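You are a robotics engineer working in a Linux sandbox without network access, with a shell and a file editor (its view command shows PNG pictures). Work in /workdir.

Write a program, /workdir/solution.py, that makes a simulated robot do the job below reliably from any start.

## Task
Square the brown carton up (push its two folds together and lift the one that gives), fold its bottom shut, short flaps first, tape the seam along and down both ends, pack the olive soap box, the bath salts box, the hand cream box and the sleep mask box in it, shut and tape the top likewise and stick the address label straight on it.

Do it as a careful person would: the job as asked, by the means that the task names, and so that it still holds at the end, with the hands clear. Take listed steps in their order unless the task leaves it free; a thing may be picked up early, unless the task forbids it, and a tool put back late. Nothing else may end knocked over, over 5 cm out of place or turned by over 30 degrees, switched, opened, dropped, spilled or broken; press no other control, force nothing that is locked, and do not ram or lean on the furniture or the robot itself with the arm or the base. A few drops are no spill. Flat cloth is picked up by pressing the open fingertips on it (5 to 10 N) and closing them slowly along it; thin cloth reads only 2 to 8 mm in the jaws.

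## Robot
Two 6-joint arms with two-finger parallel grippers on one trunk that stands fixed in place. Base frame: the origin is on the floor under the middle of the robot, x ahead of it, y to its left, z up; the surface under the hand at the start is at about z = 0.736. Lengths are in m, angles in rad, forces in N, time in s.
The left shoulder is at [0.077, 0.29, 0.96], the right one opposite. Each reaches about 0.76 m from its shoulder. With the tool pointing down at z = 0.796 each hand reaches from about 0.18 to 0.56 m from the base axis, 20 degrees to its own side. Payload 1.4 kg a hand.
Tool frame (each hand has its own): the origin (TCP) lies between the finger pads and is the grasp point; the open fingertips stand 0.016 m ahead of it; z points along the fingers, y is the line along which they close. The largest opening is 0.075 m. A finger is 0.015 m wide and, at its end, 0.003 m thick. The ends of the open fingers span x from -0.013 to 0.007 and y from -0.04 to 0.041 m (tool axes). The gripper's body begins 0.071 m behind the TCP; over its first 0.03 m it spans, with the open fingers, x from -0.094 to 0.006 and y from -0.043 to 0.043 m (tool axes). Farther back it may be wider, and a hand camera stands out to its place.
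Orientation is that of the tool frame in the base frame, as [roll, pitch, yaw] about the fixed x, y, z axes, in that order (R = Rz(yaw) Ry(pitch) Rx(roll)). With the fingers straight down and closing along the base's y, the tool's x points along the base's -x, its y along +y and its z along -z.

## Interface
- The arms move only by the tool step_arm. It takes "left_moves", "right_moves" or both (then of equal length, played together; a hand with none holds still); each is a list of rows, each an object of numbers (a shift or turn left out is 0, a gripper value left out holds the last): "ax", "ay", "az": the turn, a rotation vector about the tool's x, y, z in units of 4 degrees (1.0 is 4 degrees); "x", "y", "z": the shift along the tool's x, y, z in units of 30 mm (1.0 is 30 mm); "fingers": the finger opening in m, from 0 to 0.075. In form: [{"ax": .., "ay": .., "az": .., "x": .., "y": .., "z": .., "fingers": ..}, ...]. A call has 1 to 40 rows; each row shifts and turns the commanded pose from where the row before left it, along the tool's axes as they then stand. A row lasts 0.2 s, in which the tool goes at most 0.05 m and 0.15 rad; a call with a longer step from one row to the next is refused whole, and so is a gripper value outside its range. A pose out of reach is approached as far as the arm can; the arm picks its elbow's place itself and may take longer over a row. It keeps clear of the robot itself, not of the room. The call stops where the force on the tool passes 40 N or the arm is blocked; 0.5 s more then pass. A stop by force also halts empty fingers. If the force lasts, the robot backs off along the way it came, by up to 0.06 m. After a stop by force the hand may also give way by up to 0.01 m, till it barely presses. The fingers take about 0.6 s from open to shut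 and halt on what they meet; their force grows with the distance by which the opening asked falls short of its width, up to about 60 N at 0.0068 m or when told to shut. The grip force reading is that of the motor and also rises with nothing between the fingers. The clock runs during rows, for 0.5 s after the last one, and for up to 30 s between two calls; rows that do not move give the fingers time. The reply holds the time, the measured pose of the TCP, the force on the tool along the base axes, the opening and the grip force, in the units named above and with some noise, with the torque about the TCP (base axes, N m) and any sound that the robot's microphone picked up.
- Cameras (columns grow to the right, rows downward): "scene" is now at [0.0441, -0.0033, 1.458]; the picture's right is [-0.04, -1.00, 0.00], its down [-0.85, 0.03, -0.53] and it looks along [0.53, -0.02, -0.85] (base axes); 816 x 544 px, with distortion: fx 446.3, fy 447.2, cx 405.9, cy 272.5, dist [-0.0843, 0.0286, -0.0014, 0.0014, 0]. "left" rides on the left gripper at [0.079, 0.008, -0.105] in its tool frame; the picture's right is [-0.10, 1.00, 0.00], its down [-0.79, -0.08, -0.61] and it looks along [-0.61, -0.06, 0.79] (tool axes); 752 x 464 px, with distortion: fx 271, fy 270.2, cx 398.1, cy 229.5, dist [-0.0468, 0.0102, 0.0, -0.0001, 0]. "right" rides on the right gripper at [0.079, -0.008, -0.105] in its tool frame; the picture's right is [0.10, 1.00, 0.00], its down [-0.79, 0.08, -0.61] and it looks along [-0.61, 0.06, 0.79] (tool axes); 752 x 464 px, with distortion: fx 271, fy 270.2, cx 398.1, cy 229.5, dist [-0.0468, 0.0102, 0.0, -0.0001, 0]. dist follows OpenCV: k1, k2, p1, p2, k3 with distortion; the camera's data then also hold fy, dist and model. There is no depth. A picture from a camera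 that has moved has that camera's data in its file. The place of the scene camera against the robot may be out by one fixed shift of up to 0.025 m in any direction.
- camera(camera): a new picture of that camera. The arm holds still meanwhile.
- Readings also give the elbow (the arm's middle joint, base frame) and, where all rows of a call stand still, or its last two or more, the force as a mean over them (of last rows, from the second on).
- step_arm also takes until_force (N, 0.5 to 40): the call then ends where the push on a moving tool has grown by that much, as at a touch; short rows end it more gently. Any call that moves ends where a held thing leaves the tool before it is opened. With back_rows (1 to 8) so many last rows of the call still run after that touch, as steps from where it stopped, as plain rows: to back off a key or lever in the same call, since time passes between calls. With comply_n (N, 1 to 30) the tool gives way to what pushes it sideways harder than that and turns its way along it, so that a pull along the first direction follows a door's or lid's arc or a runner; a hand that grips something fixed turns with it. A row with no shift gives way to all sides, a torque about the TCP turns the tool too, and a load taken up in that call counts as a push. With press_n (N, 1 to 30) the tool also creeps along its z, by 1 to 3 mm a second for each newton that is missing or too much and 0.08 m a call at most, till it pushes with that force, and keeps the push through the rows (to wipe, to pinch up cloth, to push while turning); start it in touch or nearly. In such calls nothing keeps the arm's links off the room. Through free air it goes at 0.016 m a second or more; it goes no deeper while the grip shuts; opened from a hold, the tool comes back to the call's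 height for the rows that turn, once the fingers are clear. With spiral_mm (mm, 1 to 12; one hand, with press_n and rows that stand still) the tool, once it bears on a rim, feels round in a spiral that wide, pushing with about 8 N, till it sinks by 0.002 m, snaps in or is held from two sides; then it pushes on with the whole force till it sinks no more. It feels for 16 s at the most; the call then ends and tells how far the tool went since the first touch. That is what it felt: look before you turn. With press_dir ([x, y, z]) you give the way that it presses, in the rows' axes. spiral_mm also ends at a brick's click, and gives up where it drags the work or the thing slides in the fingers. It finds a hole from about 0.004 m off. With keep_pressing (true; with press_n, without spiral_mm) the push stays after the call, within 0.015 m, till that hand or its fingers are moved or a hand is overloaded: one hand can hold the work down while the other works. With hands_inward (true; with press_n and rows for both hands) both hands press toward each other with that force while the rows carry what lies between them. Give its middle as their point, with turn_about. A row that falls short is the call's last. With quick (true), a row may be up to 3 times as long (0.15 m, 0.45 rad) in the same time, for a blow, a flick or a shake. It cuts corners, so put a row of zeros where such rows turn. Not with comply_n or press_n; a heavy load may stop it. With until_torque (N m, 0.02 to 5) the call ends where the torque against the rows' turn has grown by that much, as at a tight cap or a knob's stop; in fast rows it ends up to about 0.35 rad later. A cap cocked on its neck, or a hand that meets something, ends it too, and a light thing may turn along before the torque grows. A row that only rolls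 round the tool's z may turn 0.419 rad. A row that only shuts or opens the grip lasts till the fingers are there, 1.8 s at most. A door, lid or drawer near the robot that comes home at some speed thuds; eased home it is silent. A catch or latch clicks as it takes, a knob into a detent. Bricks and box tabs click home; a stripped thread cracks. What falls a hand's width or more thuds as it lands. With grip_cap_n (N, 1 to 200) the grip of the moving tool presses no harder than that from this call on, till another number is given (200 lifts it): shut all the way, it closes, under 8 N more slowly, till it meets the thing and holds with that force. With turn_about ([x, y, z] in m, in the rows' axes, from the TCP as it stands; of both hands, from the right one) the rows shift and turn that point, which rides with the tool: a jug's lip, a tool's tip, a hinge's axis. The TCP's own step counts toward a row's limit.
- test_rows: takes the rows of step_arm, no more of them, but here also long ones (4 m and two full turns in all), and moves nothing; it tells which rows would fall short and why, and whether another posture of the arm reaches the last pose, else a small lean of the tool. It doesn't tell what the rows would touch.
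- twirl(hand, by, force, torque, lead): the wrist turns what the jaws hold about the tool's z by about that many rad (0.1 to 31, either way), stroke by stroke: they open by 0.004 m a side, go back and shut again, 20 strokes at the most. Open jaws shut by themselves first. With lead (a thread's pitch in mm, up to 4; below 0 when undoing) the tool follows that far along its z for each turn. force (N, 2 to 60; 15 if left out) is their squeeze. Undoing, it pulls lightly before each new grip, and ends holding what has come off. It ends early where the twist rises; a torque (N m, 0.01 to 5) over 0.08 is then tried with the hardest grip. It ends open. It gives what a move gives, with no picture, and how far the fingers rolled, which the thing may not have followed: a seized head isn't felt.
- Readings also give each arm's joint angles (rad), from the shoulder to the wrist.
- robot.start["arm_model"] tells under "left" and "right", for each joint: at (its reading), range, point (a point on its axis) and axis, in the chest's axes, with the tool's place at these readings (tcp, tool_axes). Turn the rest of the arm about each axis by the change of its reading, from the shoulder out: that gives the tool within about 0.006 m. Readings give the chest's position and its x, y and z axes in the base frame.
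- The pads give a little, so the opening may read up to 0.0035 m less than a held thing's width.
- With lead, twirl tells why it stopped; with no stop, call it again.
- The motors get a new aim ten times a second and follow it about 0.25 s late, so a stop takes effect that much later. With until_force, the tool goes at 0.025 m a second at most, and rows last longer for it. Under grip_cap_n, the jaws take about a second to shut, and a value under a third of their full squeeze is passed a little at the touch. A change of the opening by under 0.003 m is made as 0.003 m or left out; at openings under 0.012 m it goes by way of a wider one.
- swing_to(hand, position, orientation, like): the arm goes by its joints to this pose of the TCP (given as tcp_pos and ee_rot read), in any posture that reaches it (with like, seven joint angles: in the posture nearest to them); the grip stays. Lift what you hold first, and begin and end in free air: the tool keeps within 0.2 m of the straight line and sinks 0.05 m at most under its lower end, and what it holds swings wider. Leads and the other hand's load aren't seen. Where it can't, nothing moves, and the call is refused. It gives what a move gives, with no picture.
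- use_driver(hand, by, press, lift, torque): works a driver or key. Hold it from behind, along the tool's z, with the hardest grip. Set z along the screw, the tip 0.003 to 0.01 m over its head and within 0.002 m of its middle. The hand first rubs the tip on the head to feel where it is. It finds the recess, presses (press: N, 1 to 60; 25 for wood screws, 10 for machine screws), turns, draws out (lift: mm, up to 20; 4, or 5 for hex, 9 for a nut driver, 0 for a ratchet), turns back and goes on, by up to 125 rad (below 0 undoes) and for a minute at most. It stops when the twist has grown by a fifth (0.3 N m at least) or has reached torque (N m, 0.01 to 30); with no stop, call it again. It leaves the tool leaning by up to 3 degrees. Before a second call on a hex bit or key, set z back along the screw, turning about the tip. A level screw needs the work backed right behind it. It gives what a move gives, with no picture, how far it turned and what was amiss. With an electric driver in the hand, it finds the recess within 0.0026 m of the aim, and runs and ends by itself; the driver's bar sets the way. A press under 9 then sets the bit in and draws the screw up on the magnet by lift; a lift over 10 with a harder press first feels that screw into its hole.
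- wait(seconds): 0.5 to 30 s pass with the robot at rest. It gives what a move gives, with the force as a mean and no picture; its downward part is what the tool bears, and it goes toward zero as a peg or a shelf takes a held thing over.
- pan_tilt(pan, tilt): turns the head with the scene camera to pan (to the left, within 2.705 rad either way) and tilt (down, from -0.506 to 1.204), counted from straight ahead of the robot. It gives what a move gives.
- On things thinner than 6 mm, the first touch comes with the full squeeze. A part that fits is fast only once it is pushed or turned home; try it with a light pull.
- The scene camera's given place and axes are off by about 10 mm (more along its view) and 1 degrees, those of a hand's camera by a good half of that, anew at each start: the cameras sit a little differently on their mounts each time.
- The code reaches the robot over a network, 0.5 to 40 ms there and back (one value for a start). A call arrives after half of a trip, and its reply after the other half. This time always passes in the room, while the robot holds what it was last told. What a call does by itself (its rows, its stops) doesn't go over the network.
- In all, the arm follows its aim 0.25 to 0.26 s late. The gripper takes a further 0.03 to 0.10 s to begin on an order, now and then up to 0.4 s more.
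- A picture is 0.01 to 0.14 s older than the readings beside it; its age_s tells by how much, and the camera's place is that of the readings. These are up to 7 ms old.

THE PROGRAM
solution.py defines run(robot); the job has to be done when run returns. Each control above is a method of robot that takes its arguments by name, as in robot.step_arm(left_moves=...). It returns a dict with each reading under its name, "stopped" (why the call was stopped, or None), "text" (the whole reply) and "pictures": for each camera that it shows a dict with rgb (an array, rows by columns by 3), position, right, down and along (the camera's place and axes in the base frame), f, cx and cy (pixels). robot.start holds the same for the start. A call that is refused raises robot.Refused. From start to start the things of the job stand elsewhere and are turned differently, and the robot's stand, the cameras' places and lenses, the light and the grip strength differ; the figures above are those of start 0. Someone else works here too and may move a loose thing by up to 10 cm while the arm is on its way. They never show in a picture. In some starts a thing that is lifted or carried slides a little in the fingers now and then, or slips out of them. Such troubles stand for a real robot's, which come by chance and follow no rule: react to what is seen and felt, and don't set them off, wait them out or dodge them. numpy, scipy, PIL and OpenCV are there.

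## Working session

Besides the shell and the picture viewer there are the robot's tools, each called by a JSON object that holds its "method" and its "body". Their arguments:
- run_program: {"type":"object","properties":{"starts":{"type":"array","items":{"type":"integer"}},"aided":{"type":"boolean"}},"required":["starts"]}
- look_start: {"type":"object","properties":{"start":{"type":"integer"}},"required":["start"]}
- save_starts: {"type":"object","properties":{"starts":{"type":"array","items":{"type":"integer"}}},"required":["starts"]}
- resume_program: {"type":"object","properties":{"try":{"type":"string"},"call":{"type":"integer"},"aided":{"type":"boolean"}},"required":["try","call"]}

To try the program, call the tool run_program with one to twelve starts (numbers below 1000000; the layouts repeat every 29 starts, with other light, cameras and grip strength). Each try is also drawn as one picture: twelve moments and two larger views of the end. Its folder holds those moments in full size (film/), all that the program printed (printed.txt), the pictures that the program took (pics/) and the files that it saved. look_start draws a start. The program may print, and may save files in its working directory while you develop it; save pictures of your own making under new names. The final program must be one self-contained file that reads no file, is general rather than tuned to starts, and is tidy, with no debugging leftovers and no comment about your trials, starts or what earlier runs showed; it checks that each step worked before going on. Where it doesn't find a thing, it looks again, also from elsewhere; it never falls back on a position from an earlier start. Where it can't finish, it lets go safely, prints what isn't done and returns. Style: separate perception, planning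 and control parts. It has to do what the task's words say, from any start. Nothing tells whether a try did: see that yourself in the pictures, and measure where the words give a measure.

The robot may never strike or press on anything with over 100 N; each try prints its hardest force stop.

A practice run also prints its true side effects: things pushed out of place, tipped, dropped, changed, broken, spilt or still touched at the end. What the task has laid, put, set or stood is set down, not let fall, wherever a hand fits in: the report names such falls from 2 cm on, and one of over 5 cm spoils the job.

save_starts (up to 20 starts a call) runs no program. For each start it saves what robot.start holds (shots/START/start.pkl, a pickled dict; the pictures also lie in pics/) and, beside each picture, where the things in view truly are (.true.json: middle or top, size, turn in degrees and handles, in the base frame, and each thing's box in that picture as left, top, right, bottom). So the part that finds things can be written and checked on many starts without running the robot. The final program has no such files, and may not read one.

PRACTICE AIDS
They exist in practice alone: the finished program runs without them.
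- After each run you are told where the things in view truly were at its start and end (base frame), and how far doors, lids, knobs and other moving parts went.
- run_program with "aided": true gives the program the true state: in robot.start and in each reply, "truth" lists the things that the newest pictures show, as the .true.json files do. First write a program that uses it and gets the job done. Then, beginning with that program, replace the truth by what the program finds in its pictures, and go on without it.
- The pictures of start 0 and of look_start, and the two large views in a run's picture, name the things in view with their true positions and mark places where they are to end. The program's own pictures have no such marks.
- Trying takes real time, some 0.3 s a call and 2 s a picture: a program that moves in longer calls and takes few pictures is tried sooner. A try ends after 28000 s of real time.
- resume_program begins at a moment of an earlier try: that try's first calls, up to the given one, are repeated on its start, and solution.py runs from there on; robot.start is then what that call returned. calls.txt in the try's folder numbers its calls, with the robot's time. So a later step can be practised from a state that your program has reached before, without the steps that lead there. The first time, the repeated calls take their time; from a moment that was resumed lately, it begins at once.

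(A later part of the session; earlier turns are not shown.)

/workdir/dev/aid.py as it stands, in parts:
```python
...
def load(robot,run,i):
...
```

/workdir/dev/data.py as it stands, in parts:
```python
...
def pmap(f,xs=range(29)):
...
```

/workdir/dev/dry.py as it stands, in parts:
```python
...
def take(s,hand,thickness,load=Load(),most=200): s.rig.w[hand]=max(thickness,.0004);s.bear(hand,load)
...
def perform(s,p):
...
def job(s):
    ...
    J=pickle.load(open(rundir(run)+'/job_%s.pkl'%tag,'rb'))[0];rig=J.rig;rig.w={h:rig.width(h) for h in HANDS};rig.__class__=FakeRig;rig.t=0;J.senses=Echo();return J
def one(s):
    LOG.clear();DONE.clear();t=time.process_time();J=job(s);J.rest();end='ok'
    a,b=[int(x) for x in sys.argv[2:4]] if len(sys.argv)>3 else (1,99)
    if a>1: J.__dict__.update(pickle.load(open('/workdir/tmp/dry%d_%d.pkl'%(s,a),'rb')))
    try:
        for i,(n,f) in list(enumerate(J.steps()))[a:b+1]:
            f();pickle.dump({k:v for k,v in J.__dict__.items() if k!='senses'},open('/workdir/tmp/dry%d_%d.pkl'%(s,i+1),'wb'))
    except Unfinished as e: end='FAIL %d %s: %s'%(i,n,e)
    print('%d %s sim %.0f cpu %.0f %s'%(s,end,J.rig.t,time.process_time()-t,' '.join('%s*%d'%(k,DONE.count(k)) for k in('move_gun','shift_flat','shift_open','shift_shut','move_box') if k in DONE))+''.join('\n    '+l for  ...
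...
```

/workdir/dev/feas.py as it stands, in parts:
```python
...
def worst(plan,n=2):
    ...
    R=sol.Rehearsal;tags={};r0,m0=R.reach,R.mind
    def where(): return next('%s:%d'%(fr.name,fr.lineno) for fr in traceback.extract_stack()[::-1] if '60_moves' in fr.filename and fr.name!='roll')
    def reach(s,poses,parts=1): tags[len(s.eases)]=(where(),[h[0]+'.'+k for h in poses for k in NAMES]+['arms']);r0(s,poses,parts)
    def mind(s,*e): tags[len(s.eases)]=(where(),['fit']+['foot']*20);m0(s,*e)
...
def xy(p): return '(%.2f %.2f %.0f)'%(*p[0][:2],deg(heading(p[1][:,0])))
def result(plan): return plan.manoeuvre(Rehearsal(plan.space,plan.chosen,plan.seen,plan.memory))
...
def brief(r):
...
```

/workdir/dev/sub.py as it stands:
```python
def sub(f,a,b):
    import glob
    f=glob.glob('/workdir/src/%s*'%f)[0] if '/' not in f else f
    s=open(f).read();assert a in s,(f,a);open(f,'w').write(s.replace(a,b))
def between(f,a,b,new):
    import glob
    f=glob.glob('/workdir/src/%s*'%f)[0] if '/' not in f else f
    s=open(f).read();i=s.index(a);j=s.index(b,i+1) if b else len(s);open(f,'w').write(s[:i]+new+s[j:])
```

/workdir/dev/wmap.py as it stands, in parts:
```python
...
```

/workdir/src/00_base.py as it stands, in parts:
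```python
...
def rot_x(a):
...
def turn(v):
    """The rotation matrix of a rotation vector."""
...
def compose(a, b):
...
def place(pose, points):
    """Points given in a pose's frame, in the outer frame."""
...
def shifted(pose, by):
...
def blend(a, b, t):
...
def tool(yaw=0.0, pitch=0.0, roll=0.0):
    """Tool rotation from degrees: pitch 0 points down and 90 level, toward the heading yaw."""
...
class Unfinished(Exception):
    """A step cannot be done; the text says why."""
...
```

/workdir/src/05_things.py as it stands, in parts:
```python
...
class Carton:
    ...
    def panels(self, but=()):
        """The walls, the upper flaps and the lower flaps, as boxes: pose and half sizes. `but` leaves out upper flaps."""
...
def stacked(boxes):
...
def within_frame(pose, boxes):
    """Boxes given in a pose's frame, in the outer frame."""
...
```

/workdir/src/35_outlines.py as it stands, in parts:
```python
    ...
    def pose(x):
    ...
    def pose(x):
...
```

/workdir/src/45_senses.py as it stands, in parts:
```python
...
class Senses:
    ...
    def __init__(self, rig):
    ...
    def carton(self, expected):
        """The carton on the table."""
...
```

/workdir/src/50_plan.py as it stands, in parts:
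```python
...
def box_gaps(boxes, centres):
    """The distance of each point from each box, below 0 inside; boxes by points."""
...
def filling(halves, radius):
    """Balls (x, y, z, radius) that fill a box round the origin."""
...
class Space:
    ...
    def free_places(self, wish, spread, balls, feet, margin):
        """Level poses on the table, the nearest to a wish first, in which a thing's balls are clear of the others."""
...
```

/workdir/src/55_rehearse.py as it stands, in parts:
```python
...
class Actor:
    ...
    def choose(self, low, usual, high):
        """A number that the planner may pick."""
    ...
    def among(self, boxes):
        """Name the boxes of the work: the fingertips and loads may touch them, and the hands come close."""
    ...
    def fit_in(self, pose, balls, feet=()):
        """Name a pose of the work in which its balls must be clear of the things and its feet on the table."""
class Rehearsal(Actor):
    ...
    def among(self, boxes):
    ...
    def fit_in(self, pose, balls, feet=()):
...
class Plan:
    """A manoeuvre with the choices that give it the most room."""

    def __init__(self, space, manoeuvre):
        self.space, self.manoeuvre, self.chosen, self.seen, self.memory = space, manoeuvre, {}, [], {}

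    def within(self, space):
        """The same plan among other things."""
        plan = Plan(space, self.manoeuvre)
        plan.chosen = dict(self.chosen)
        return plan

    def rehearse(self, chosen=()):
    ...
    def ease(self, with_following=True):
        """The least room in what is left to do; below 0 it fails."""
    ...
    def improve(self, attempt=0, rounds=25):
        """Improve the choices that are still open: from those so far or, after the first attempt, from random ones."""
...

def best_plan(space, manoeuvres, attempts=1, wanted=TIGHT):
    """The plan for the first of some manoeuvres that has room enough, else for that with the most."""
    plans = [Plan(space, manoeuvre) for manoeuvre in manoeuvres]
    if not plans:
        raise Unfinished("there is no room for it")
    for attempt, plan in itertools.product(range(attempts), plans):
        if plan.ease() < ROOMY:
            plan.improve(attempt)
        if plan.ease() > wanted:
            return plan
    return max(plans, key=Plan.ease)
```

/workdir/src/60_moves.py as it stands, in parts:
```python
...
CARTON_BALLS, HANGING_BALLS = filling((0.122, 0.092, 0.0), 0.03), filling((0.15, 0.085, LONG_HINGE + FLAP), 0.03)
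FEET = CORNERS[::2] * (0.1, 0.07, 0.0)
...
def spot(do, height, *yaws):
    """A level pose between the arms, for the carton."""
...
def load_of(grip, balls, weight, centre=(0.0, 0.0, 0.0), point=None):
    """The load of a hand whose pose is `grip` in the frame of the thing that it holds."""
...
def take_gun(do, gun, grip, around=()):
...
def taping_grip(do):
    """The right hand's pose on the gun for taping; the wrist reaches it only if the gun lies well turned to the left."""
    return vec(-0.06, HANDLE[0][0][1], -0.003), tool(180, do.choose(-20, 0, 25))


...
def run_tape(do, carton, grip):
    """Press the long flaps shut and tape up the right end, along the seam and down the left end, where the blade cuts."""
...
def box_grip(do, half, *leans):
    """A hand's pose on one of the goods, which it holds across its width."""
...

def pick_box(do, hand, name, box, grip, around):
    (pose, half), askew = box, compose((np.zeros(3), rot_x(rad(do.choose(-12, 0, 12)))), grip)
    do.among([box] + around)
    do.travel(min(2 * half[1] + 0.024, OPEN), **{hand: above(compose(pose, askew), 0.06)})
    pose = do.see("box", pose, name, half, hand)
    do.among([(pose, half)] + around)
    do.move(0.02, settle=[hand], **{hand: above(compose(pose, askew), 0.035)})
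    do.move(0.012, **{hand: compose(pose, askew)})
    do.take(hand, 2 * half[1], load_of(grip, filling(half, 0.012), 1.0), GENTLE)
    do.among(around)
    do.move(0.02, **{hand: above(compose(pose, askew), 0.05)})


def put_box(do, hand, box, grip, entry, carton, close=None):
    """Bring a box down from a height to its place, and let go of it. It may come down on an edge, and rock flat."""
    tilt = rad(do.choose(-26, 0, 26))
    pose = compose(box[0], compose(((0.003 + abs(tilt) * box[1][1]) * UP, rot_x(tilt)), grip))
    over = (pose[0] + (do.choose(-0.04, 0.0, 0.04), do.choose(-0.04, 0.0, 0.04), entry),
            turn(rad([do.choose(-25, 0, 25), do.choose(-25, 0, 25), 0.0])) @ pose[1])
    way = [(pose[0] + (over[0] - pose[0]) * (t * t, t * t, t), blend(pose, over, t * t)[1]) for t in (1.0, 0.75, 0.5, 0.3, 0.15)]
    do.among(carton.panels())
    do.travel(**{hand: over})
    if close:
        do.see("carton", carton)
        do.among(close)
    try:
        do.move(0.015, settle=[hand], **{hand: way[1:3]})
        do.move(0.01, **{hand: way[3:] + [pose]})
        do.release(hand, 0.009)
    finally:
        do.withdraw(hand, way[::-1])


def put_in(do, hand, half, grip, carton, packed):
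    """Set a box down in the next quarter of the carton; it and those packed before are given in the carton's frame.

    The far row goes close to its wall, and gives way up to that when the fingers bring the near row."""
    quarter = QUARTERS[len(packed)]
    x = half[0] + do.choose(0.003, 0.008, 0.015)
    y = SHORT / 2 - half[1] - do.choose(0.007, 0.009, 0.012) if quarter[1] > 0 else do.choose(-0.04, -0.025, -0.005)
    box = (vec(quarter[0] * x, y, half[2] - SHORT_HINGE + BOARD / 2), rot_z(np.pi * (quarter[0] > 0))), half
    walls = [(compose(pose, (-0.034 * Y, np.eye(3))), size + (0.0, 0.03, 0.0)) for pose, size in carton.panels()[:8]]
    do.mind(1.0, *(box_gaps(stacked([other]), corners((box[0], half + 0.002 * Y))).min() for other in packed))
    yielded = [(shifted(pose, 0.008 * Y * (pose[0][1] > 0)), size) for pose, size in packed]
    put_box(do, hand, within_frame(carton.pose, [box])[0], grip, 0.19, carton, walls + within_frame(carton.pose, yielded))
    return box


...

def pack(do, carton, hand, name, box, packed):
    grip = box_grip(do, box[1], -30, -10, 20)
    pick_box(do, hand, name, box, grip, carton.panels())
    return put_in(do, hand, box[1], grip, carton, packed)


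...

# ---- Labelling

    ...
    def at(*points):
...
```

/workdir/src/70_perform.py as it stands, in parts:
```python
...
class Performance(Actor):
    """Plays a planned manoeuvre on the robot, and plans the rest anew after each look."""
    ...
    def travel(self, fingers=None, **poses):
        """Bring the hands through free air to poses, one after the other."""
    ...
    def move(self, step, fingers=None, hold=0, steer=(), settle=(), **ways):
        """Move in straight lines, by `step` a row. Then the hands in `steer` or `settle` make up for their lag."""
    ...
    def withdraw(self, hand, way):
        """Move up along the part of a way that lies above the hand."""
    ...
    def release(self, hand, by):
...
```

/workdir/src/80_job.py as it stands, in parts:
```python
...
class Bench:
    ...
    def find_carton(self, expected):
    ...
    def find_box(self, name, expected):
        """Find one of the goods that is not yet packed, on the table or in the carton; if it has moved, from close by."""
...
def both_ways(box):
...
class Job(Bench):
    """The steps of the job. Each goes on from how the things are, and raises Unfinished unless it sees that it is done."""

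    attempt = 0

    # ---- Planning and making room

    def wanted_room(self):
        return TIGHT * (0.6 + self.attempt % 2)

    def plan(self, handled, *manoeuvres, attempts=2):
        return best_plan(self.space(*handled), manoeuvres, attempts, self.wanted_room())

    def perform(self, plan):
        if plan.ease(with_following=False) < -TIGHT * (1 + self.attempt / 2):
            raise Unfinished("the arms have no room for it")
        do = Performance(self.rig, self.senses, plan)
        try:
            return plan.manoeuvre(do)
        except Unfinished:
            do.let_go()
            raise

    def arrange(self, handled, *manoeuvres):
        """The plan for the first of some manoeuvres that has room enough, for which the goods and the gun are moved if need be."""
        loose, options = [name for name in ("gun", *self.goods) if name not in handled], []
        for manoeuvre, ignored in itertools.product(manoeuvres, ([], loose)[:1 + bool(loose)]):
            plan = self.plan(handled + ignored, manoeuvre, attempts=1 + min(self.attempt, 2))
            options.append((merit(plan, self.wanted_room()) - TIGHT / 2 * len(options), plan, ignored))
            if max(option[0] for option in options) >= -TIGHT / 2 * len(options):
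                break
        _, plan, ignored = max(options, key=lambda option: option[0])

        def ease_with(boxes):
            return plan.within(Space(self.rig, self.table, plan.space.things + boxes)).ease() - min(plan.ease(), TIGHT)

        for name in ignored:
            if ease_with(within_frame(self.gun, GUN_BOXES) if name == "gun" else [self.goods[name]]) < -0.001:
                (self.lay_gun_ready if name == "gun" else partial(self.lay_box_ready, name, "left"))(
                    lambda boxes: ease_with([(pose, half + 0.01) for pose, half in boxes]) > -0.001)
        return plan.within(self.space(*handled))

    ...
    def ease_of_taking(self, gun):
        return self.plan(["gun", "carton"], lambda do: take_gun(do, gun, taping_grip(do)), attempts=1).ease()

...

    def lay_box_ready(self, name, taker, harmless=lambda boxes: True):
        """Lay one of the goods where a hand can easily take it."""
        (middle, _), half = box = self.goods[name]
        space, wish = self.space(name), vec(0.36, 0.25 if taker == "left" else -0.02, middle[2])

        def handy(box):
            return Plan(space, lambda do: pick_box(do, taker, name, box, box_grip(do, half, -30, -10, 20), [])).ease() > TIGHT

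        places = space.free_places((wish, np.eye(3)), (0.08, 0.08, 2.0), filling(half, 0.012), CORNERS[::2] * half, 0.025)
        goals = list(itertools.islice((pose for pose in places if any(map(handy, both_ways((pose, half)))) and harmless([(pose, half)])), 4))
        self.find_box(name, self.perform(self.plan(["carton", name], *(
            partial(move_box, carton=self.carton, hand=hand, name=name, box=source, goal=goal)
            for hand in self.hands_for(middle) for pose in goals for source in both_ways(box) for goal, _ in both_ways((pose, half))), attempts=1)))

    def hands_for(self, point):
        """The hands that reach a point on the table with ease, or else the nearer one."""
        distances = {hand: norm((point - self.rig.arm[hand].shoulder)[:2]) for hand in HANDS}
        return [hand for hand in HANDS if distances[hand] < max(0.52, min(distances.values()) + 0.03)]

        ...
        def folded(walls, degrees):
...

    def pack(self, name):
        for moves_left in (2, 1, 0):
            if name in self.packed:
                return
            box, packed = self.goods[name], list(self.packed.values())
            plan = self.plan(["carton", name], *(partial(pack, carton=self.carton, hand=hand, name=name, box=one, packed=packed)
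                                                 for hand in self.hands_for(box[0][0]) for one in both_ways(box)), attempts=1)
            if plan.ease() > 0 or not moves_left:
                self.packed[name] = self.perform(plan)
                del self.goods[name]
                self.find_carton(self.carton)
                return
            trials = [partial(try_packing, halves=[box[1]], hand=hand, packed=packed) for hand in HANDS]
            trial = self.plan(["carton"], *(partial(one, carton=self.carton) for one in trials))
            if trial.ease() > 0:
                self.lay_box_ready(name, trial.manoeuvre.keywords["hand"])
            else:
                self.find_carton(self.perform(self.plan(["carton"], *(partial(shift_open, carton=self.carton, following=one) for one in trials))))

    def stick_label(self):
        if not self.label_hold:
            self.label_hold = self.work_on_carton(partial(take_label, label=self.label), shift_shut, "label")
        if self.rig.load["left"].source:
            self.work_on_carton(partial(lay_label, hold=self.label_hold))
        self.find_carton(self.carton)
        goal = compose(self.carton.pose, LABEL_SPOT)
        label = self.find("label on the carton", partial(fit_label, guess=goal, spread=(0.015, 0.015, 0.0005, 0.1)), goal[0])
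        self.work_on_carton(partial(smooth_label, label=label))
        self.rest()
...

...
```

View /workdir/tmp/m0.png

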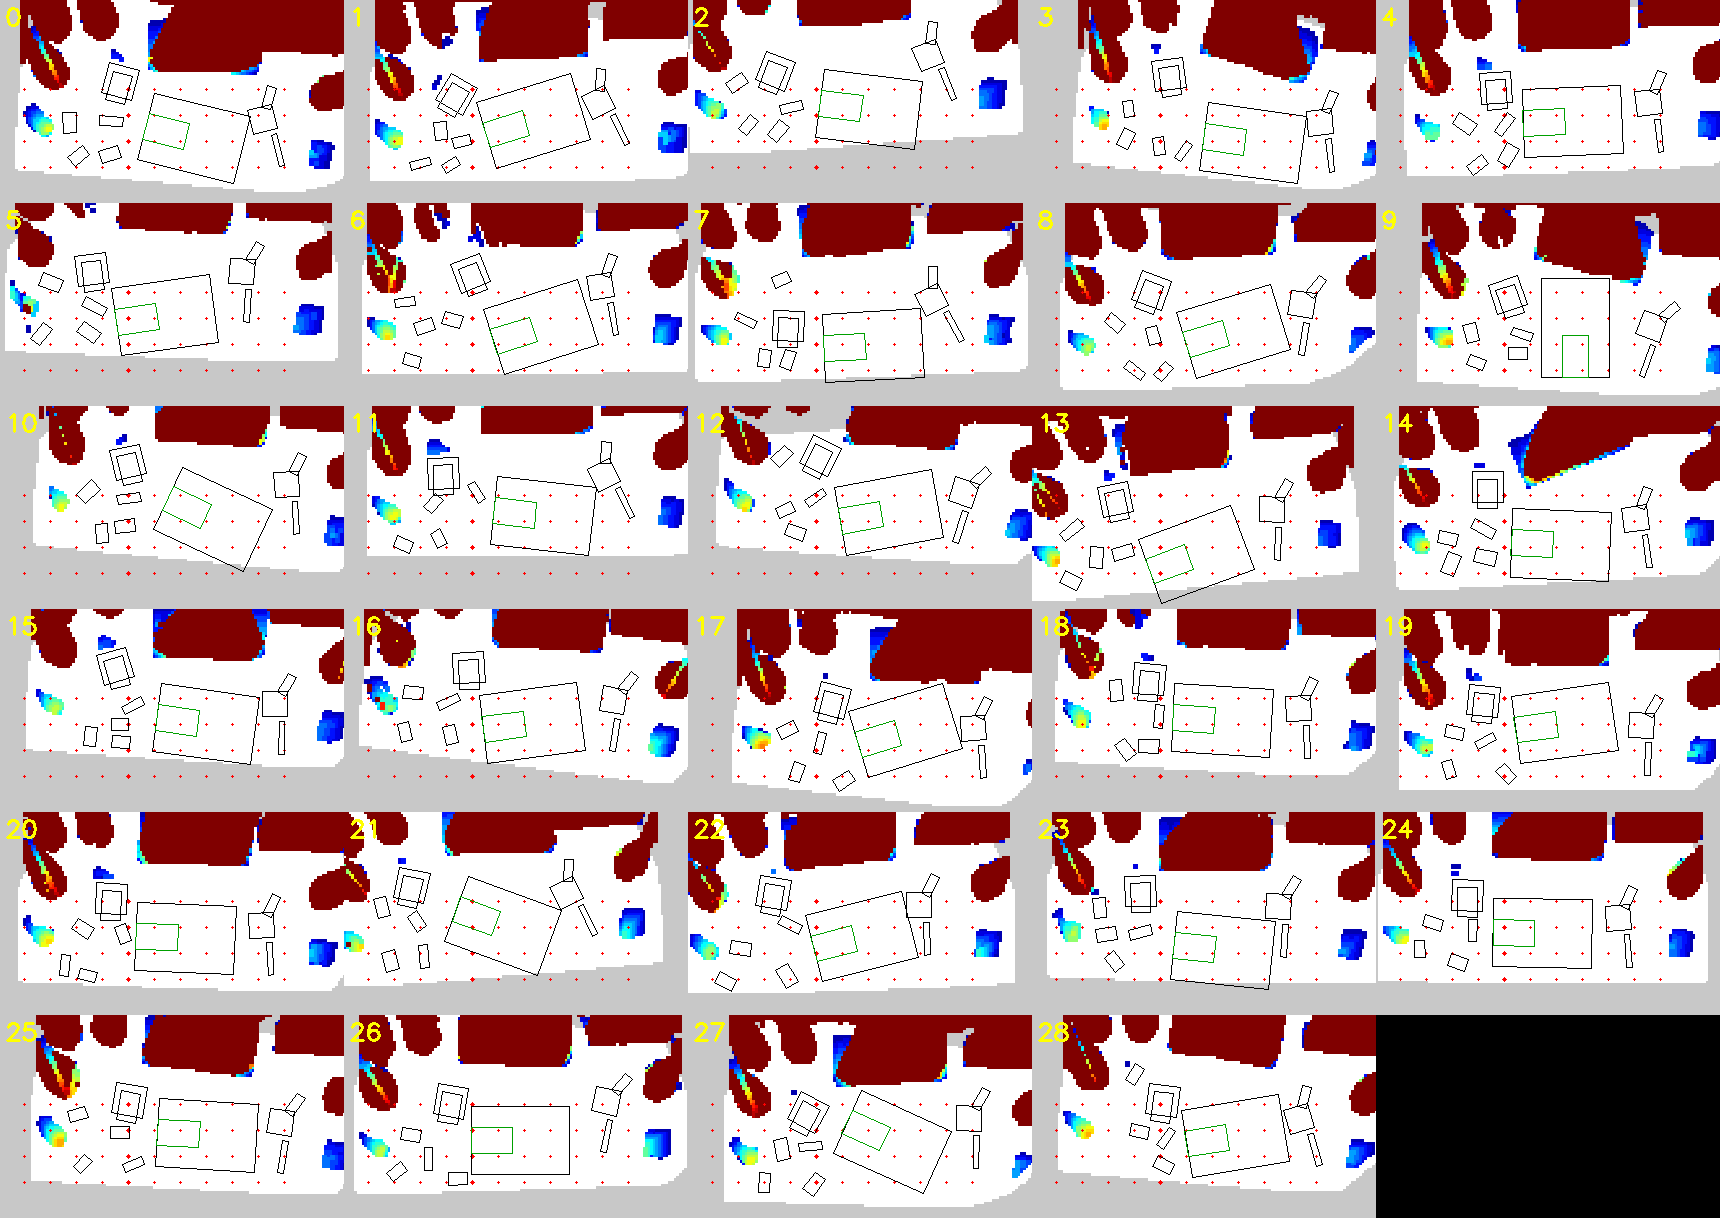

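```bash
cd /workdir && python3 - <<'E'
import sys; sys.path.insert(0,'dev')
from sub import *
sub('/workdir/dev/dry.py',"def one(s):","""def at(s,a): J=job(s);J.__dict__.update(pickle.load(open('/workdir/tmp/dry%d_%d.pkl'%(s,a),'rb')));return J
def one(s):""")
E
cat > tmp/d1.py <<'E'
import sys; sys.path.insert(0,'/workdir/dev')
from dry import *
def f(s):
    J=at(s,8);o='%d gun %s\n'%(s,xy(J.gun))
    for lean in(-20,-10,0,10,25):
        g=vec(-0.06, HANDLE[0][0][1], -0.003), tool(180, lean)
        def m(do):
            c=J.carton.at(spot(do,J.carton.pose[0][2],-80,-55,-30)).folded(ENDS,86).folded(SIDES,42);do.fit_in(c.pose,CARTON_BALLS,FEET);run_tape(do,c,g);return c
        p=J.plan(['carton','gun'],m);q=J.plan(['carton','gun'],lambda do:take_gun(do,J.gun,g))
        o+='  %d %s %s | %s\n'%(lean,brief(result(p)),worst(p),worst(q,1))
    print(o,end='')
pmap(f,[6,26,20,16])
E
python3 tmp/d1.py; sed -n '415,423p' src/60_moves.py
```

```text
    steady = partial(touching, carton.pose, (do.choose(-0.09, -0.06, 0.05), do.choose(0.05, 0.06, 0.066), TOP), R)
    do.travel(0.0, left=above(backed(steady(), 0.03), 0.01))
    for x in (0.02, -0.03, -0.07):
        roll(x, top, 80 + 200 * x, -7 * UP)
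    do.move(0.012, left=[steady(), steady((0, 0, -12))])
    roll(-0.102, top, 62, -6 * UP)
    roll(-0.104, top + 0.002, 62)
    roll(-wall - 0.006, top + 0.002, 55)
    roll(-wall - 0.006, 0.04, falling)
```

```bash
cd /workdir && sed -i "s/print(o,end='')/print(o,end='',flush=True)/" tmp/d1.py && python3 tmp/d1.py
```

```text
(no output)
```

```bash
cd /workdir && grep -n -A5 "def pmap" dev/data.py; python3 tmp/d1.py; echo rc $?; head -c 300 tmp/d1.py; tail -5 dev/dry.py | cut -c1-150
```

```text
11:def pmap(f,xs=range(29)):
12-    import multiprocessing as mp
13-    cv2.setNumThreads(1)
14-    with mp.Pool(2) as p: return p.map(f,xs,1)
15-CORN=np.array(list(itertools.product((-1,1),repeat=3)),float)
16-def pics(s):
rc 0
import sys; sys.path.insert(0,'/workdir/dev')
from dry import *
def f(s):
    J=at(s,8);o='%d gun %s\n'%(s,xy(J.gun))
    for lean in(-20,-10,0,10,25):
        g=vec(-0.06, HANDLE[0][0][1], -0.003), tool(180, lean)
        def m(do):
            c=J.carton.at(spot(do,J.carton.pose[0][2],-80,-55,-30)        for i,(n,f) in list(enumerate(J.steps()))[a:b+1]:
            f();pickle.dump({k:v for k,v in J.__dict__.items() if k!='senses'},open('/workdir/tmp/dry%d_%d.pkl'%(s,i+1),'wb'))
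    except Unfinished as e: end='FAIL %d %s: %s'%(i,n,e)
    print('%d %s sim %.0f cpu %.0f %s'%(s,end,J.rig.t,time.process_time()-t,' '.join('%s*%d'%(k,DONE.count(k)) for k in('move_gun','shift_flat','shift
if __name__=='__main__': pmap(one,eval(sys.argv[1]))
```

```bash
cd /workdir && tail -4 tmp/d1.py | cut -c1-120; python3 -X faulthandler -u tmp/d1.py 2>&1 | tail; ls -la tmp/dry6_8.pkl
```

```text
        p=J.plan(['carton','gun'],m);q=J.plan(['carton','gun'],lambda do:take_gun(do,J.gun,g))
        o+='  %d %s %s | %s\n'%(lean,brief(result(p)),worst(p),worst(q,1))
    print(o,end='',flush=True)
pmap(f,[6,26,20,16])
-rw-r--r-- 1 agent agent 5749556 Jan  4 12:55 tmp/dry6_8.pkl
```

```bash
cd /workdir && sed -i 's/^pmap(f,\[6,26,20,16\])/print("x",pmap,f);print(pmap(f,[6,26,20,16]))/' tmp/d1.py; time python3 tmp/d1.py; which python3
```

```text
x <function pmap at 0x7fc327ae8400> <function f at 0x7fc33d1272e0>
[None, None]
/bin/python3
real	0m1.885s
user	0m3.267s
sys	0m0.060s
```

```bash
cd /workdir && python3 - <<'E'
import sys; sys.path.insert(0,'dev')
from sub import *
sub('/workdir/dev/feas.py',"next('%s:%d'%(fr.name,fr.lineno) for fr in traceback.extract_stack()[::-1] if '60_moves' in fr.filename and fr.name!='roll')","next(('%s:%d'%(fr.name,fr.lineno) for fr in traceback.extract_stack()[::-1] if '60_moves' in fr.filename and fr.name!='roll'),'')")
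E
python3 tmp/d1.py | cut -c1-150
```

```text
x <function pmap at 0x7f0643dc8400> <function f at 0x7f06594272e0>
6 gun (0.46 -0.58 39)
  -20 (0.43 -0.17 -55) 9 run_tape:418 r.work | -23 take_gun:339 r.things
  -10 (0.43 -0.16 -55) 9 run_tape:418 r.work | -15 take_gun:339 r.things
  0 (0.42 -0.16 -55) 9 run_tape:418 r.work | -7 take_gun:339 r.things
  10 (0.44 -0.06 -53) 8 run_tape:422 arms | 1 take_gun:339 r.things
  25 (0.52 -0.02 -54) -25  fit, -17 run_tape:425 r.J4 | 5 take_gun:336 r.J4
26 gun (0.48 -0.51 43)
  -20 (0.44 -0.17 -57) 9 run_tape:418 r.work | -30 take_gun:339 r.things
  -10 (0.43 -0.18 -56) 9 run_tape:418 r.work | -26 take_gun:339 r.things
  0 (0.43 -0.14 -56) 9 run_tape:418 r.work | -20 take_gun:339 r.things
  10 (0.46 -0.02 -52) 5 run_tape:425 r.J4 | -11 take_gun:339 r.things
  25 (0.55 -0.05 -56) -37  fit, -28 run_tape:425 r.J4 | 8 take_gun:339 r.things
16 gun (0.47 -0.53 40)
  -20 (0.47 -0.19 -54) 9 run_tape:418 r.work | -23 take_gun:339 r.things
  -10 (0.47 -0.19 -55) 9 run_tape:418 r.work | -21 take_gun:339 r.things
  0 (0.47 -0.16 -55) 9 run_tape:418 r.work | -15 take_gun:339 r.things
  10 (0.48 -0.04 -52) 3 run_tape:425 r.J4, 4 run_tape:422 arms | -8 take_gun:339 r.things
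  25 (0.55 -0.04 -55) -25 run_tape:423 arms, -23 run_tape:425 r.J4 | 9 take_gun:339 r.things
20 gun (0.45 -0.56 36)
  -20 (0.44 -0.17 -57) 9 run_tape:418 r.work | -27 take_gun:339 r.things
  -10 (0.44 -0.17 -58) 9 run_tape:418 r.work | -15 take_gun:339 r.things
  0 (0.44 -0.14 -57) 9 run_tape:418 r.work | -8 take_gun:339 r.things
  10 (0.46 -0.03 -54) 2 run_tape:405 r.J4, 2 run_tape:425 r.J4 | 4 take_gun:339 r.things
  25 (0.57 -0.06 -56) -50  fit, -31 run_tape:425 r.J4 | 21 take_gun:336 r.J6
[None, None, None, None]
```

```bash
cd /workdir && cat > tmp/e.py <<'E'
import sys; sys.path.insert(0,'/workdir/dev')
from sub import *
sub('60','tool(180, do.choose(-20, 0, 25))','tool(180, do.choose(-15, 0, 8))')
between('60','def pick_box(do','def put_in(do','''def pick_box(do, hand, name, box, grip, around):
    """Take one of the goods. The fingers may come at it askew and nudge its neighbours, and draw it out sideways."""
    (pose, half), opening = box, min(2 * box[1][1] + 0.024, OPEN)
    askew = compose((do.choose(-0.5, 0.0, 0.5) * (opening / 2 - half[1]) * Y, rot_x(rad(do.choose(-12, 0, 12)))), grip)
    aside = vec(do.choose(-0.05, 0.0, 0.05), do.choose(-0.05, 0.0, 0.05), 0.0)

    def at(shift, height):
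        return compose(pose, shifted(askew, shift + height * UP))

    do.among([box] + around)
    do.travel(opening, **{hand: at(aside * X, 0.06)})
    pose = do.see("box", pose, name, half, hand)
    do.among([(pose, half)] + around)
    do.mind(2 * box_gaps(stacked(around), place(at(0, 0), TIP + np.outer((-1, 1), opening / 2 * Y))).min() - 0.006)
    do.move(0.02, settle=[hand], **{hand: at(0.8 * aside * X, 0.04)})
    do.move(0.012, **{hand: at(0, 0)})
    do.take(hand, 2 * half[1], load_of(grip, filling(half, 0.012), 1.0), GENTLE)
    do.among(around)
    do.move(0.02, **{hand: [at(0.8 * aside, 0.018), at(aside, 0.05)]})


def put_box(do, hand, box, grip, entry, around, look=lambda: None):
    """Bring a box down from a height to its place, and let go of it. It may come down on an edge, and rock flat."""
    tilt = rad(do.choose(-26, 0, 26))
    pose = compose(box[0], compose(((0.003 + abs(tilt) * box[1][1]) * UP, rot_x(tilt)), grip))
    over = (pose[0] + (do.choose(-0.04, 0.0, 0.04), do.choose(-0.04, 0.0, 0.04), entry),
            turn(rad([do.choose(-25, 0, 25), do.choose(-25, 0, 25), 0.0])) @ pose[1])
    way = [(pose[0] + (over[0] - pose[0]) * (t * t, t * t, t), blend(pose, over, t * t)[1]) for t in (1.0, 0.75, 0.5, 0.3, 0.15)]
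    do.among(around)
    do.travel(**{hand: over})
    look()
    try:
        do.move(0.015, settle=[hand], **{hand: way[1:3]})
        do.move(0.01, **{hand: way[3:] + [pose]})
        do.release(hand, 0.009)
    finally:
        do.withdraw(hand, way[::-1])


''')
sub('60','def put_in(do, hand, half, grip, carton, packed):','def put_in(do, hand, half, grip, carton, packed, loose=()):')
sub('60','''    put_box(do, hand, within_frame(carton.pose, [box])[0], grip, 0.19, carton, walls + within_frame(carton.pose, yielded))
''','''    put_box(do, hand, within_frame(carton.pose, [box])[0], grip, 0.19, carton.panels() + list(loose), look)
''')
sub('60','''    yielded = [(shifted(pose, 0.008 * Y * (pose[0][1] > 0)), size) for pose, size in packed]
''','''
    def look():
        do.see("carton", carton)
        do.among(walls + within_frame(carton.pose, [(shifted(pose, 0.008 * Y * (pose[0][1] > 0)), size) for pose, size in packed]))

''')
between('60','def pack(do','# ---- Labelling','''def pack(do, carton, hand, name, box, packed, loose):
    grip = box_grip(do, box[1], -30, -10, 20)
    pick_box(do, hand, name, box, grip, carton.panels() + loose)
    return put_in(do, hand, box[1], grip, carton, packed, loose)


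def move_box(do, hand, name, box, goal, around):
    grip = box_grip(do, box[1], -40, 0, 45)
    pick_box(do, hand, name, box, grip, around)
    put_box(do, hand, (goal, box[1]), grip, 0.06, around)
    return goal


''')
# plans with hints
sub('55','''    def __init__(self, space, manoeuvre):
        self.space, self.manoeuvre, self.chosen, self.seen, self.memory = space, manoeuvre, {}, [], {}
''','''    def __init__(self, space, manoeuvre, chosen=()):
        self.space, self.manoeuvre, self.chosen, self.seen, self.memory = space, manoeuvre, dict(chosen), [], {}
''')
sub('55','''        plan = Plan(space, self.manoeuvre)
        plan.chosen = dict(self.chosen)
        return plan
''','''        return Plan(space, self.manoeuvre, self.chosen)
''')
between('55','def best_plan(',None,'''def best_plan(space, manoeuvres, attempts=1, wanted=TIGHT, hints=()):
    """The plan for one of some manoeuvres that has room enough, else for that with the most. Hints are earlier choices."""
    plans = [max((Plan(space, manoeuvre, chosen) for chosen in ({}, hints)), key=lambda plan: min(plan.ease(), wanted)) for manoeuvre in manoeuvres]
    if not plans:
        raise Unfinished("there is no room for it")
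    for attempt, plan in itertools.product(range(attempts), sorted(plans, key=lambda plan: -min(plan.ease(), -ROOMY))):
        if plan.ease() < ROOMY:
            plan.improve(attempt)
        if plan.ease() > wanted:
            return plan
    return max(plans, key=Plan.ease)
''')
sub('80','    attempt = 0\n','    attempt, hints = 0, ()\n')
sub('80','attempts, self.wanted_room())','attempts, self.wanted_room(), self.hints)')
sub('80','''        do = Performance(self.rig, self.senses, plan)
''','''        do, self.hints = Performance(self.rig, self.senses, plan), plan.chosen
''')
sub('80','''partial(self.lay_box_ready, name, "left")''','partial(self.lay_box_aside, name)')
sub('80','''        return self.plan(["gun", "carton"], lambda do: take_gun(do, gun, taping_grip(do)), attempts=1).ease()''',
'''        return Plan(self.space("gun", "carton"), lambda do: take_gun(do, gun, taping_grip(do))).ease()''')
between('80','    def lay_box_ready(','    def hands_for(','''    def neighbours(self, name):
        return [box for other, box in self.goods.items() if other != name]

    def lay_box(self, name, wish, suits):
        """Lay one of the goods near a point, in a place for which suits(box) holds."""
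        (middle, _), half = box = self.goods[name]
        places = self.space(name).free_places((vec(*wish, middle[2]), np.eye(3)), (0.08, 0.08, 2.0), filling(half, 0.012), CORNERS[::2] * half, 0.02)
        goals = itertools.islice((both_ways((pose, half)) for pose in places if any(map(suits, both_ways((pose, half))))), 4)
        self.find_box(name, self.perform(self.plan(["carton", *self.goods], *(
            partial(move_box, hand=hand, name=name, box=source, goal=goal, around=self.carton.panels() + self.neighbours(name))
            for pair in goals for hand in self.hands_for(middle) for source in both_ways(box) for goal, _ in pair), attempts=1)))

    def lay_box_aside(self, name, harmless):
        """Lay one of the goods out of the way, where it can easily be taken."""
        space, around = self.space("carton", *self.goods), self.carton.panels() + self.neighbours(name)
        self.lay_box(name, (0.36, 0.25), lambda box: harmless([box]) and Plan(
            space, lambda do: pick_box(do, "left", name, box, box_grip(do, box[1], -30, -10, 20), around)).ease() > 0)

''')
between('80','    def pack(self, name):','    def stick_label(','''    def pack(self, name):
        """Pack one of the goods; first the carton or the box is moved, if no hand can both take it and put it in."""
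        def packing(hand, box):
            return partial(pack, carton=self.carton, hand=hand, name=name, box=box, packed=packed, loose=self.neighbours(name))

        packed, handled = list(self.packed.values()), ["carton", *self.goods]
        for moves_left in (2, 1, 0) * (name in self.goods):
            box = self.goods[name]
            trials = [partial(try_packing, halves=[box[1]], hand=hand, packed=packed) for hand in HANDS]
            trial = self.plan(["carton"], *(partial(one, carton=self.carton) for one in trials))
            taker, enough, self.hints = trial.manoeuvre.keywords["hand"], min(trial.ease(), TIGHT) - 0.002, trial.chosen
            plan = self.plan(handled, *(packing(hand, one) for hand in self.hands_for(box[0][0]) for one in both_ways(box)), attempts=1)
            if plan.ease() > max(enough, 0) or not moves_left:
                self.packed[name] = self.perform(plan)
                del self.goods[name]
                return self.find_carton(self.carton)
            if trial.ease() > 0 or moves_left == 1:
                space = self.space(*handled)
                self.lay_box(name, (0.38, 0.2 if taker == "left" else -0.02), lambda box: taker in self.hands_for(box[0][0])
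                             and Plan(space, packing(taker, box), trial.chosen).ease() > enough)
            else:
                self.find_carton(self.perform(self.plan(["carton"], *(partial(shift_open, carton=self.carton, following=one) for one in trials))))

''')
E
python3 tmp/e.py; timeout 560 python3 dev/dry.py "[2,10,12,15,27,5,1,23]" 4 7 | cut -c1-150
```

```text
2 FAIL 4 packing the olive soap box: the arms have no room for it sim 378 cpu 4 move_box*1
    move_box(0.43 0.05 -31) -10 put_box:545 l.work, -10 put_box:549 l.work [4s]
10 ok sim 647 cpu 23 move_box*3
15 FAIL 4 packing the olive soap box: there is no room for it sim 376 cpu 3 
27 FAIL 5 packing the bath salts box: the arms have no room for it sim 499 cpu 17 move_box*2
    move_box(0.29 0.04 67) -7 pick_box:528 l.things, 4 pick_box:527 l.things [11s]
12 FAIL 7 packing the sleep mask box: the arms have no room for it sim 559 cpu 42 move_box*4
    move_box(0.45 0.05 -27) -17 pick_box:527 l.things, -17 pick_box:523 l.things [11s]
5 ok sim 555 cpu 15 move_box*2
1 ok sim 552 cpu 28 move_box*2
23 ok sim 546 cpu 20 move_box*2
    move_box(0.38 0.20 -4) 0 pick_box:528 l.J6 [11s]
```

```bash
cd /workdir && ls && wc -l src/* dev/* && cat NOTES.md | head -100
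```

```text
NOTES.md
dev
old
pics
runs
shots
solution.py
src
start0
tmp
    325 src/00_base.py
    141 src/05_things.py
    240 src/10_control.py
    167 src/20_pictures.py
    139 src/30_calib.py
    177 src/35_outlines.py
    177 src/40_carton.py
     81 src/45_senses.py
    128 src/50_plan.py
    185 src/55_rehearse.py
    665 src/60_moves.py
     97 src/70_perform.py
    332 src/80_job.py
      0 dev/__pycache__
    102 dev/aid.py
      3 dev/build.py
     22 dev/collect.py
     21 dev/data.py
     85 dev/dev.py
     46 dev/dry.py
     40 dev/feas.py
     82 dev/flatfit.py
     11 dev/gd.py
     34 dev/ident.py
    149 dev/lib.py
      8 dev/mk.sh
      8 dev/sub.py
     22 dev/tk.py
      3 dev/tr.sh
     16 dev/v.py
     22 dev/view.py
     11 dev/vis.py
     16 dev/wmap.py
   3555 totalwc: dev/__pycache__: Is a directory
```

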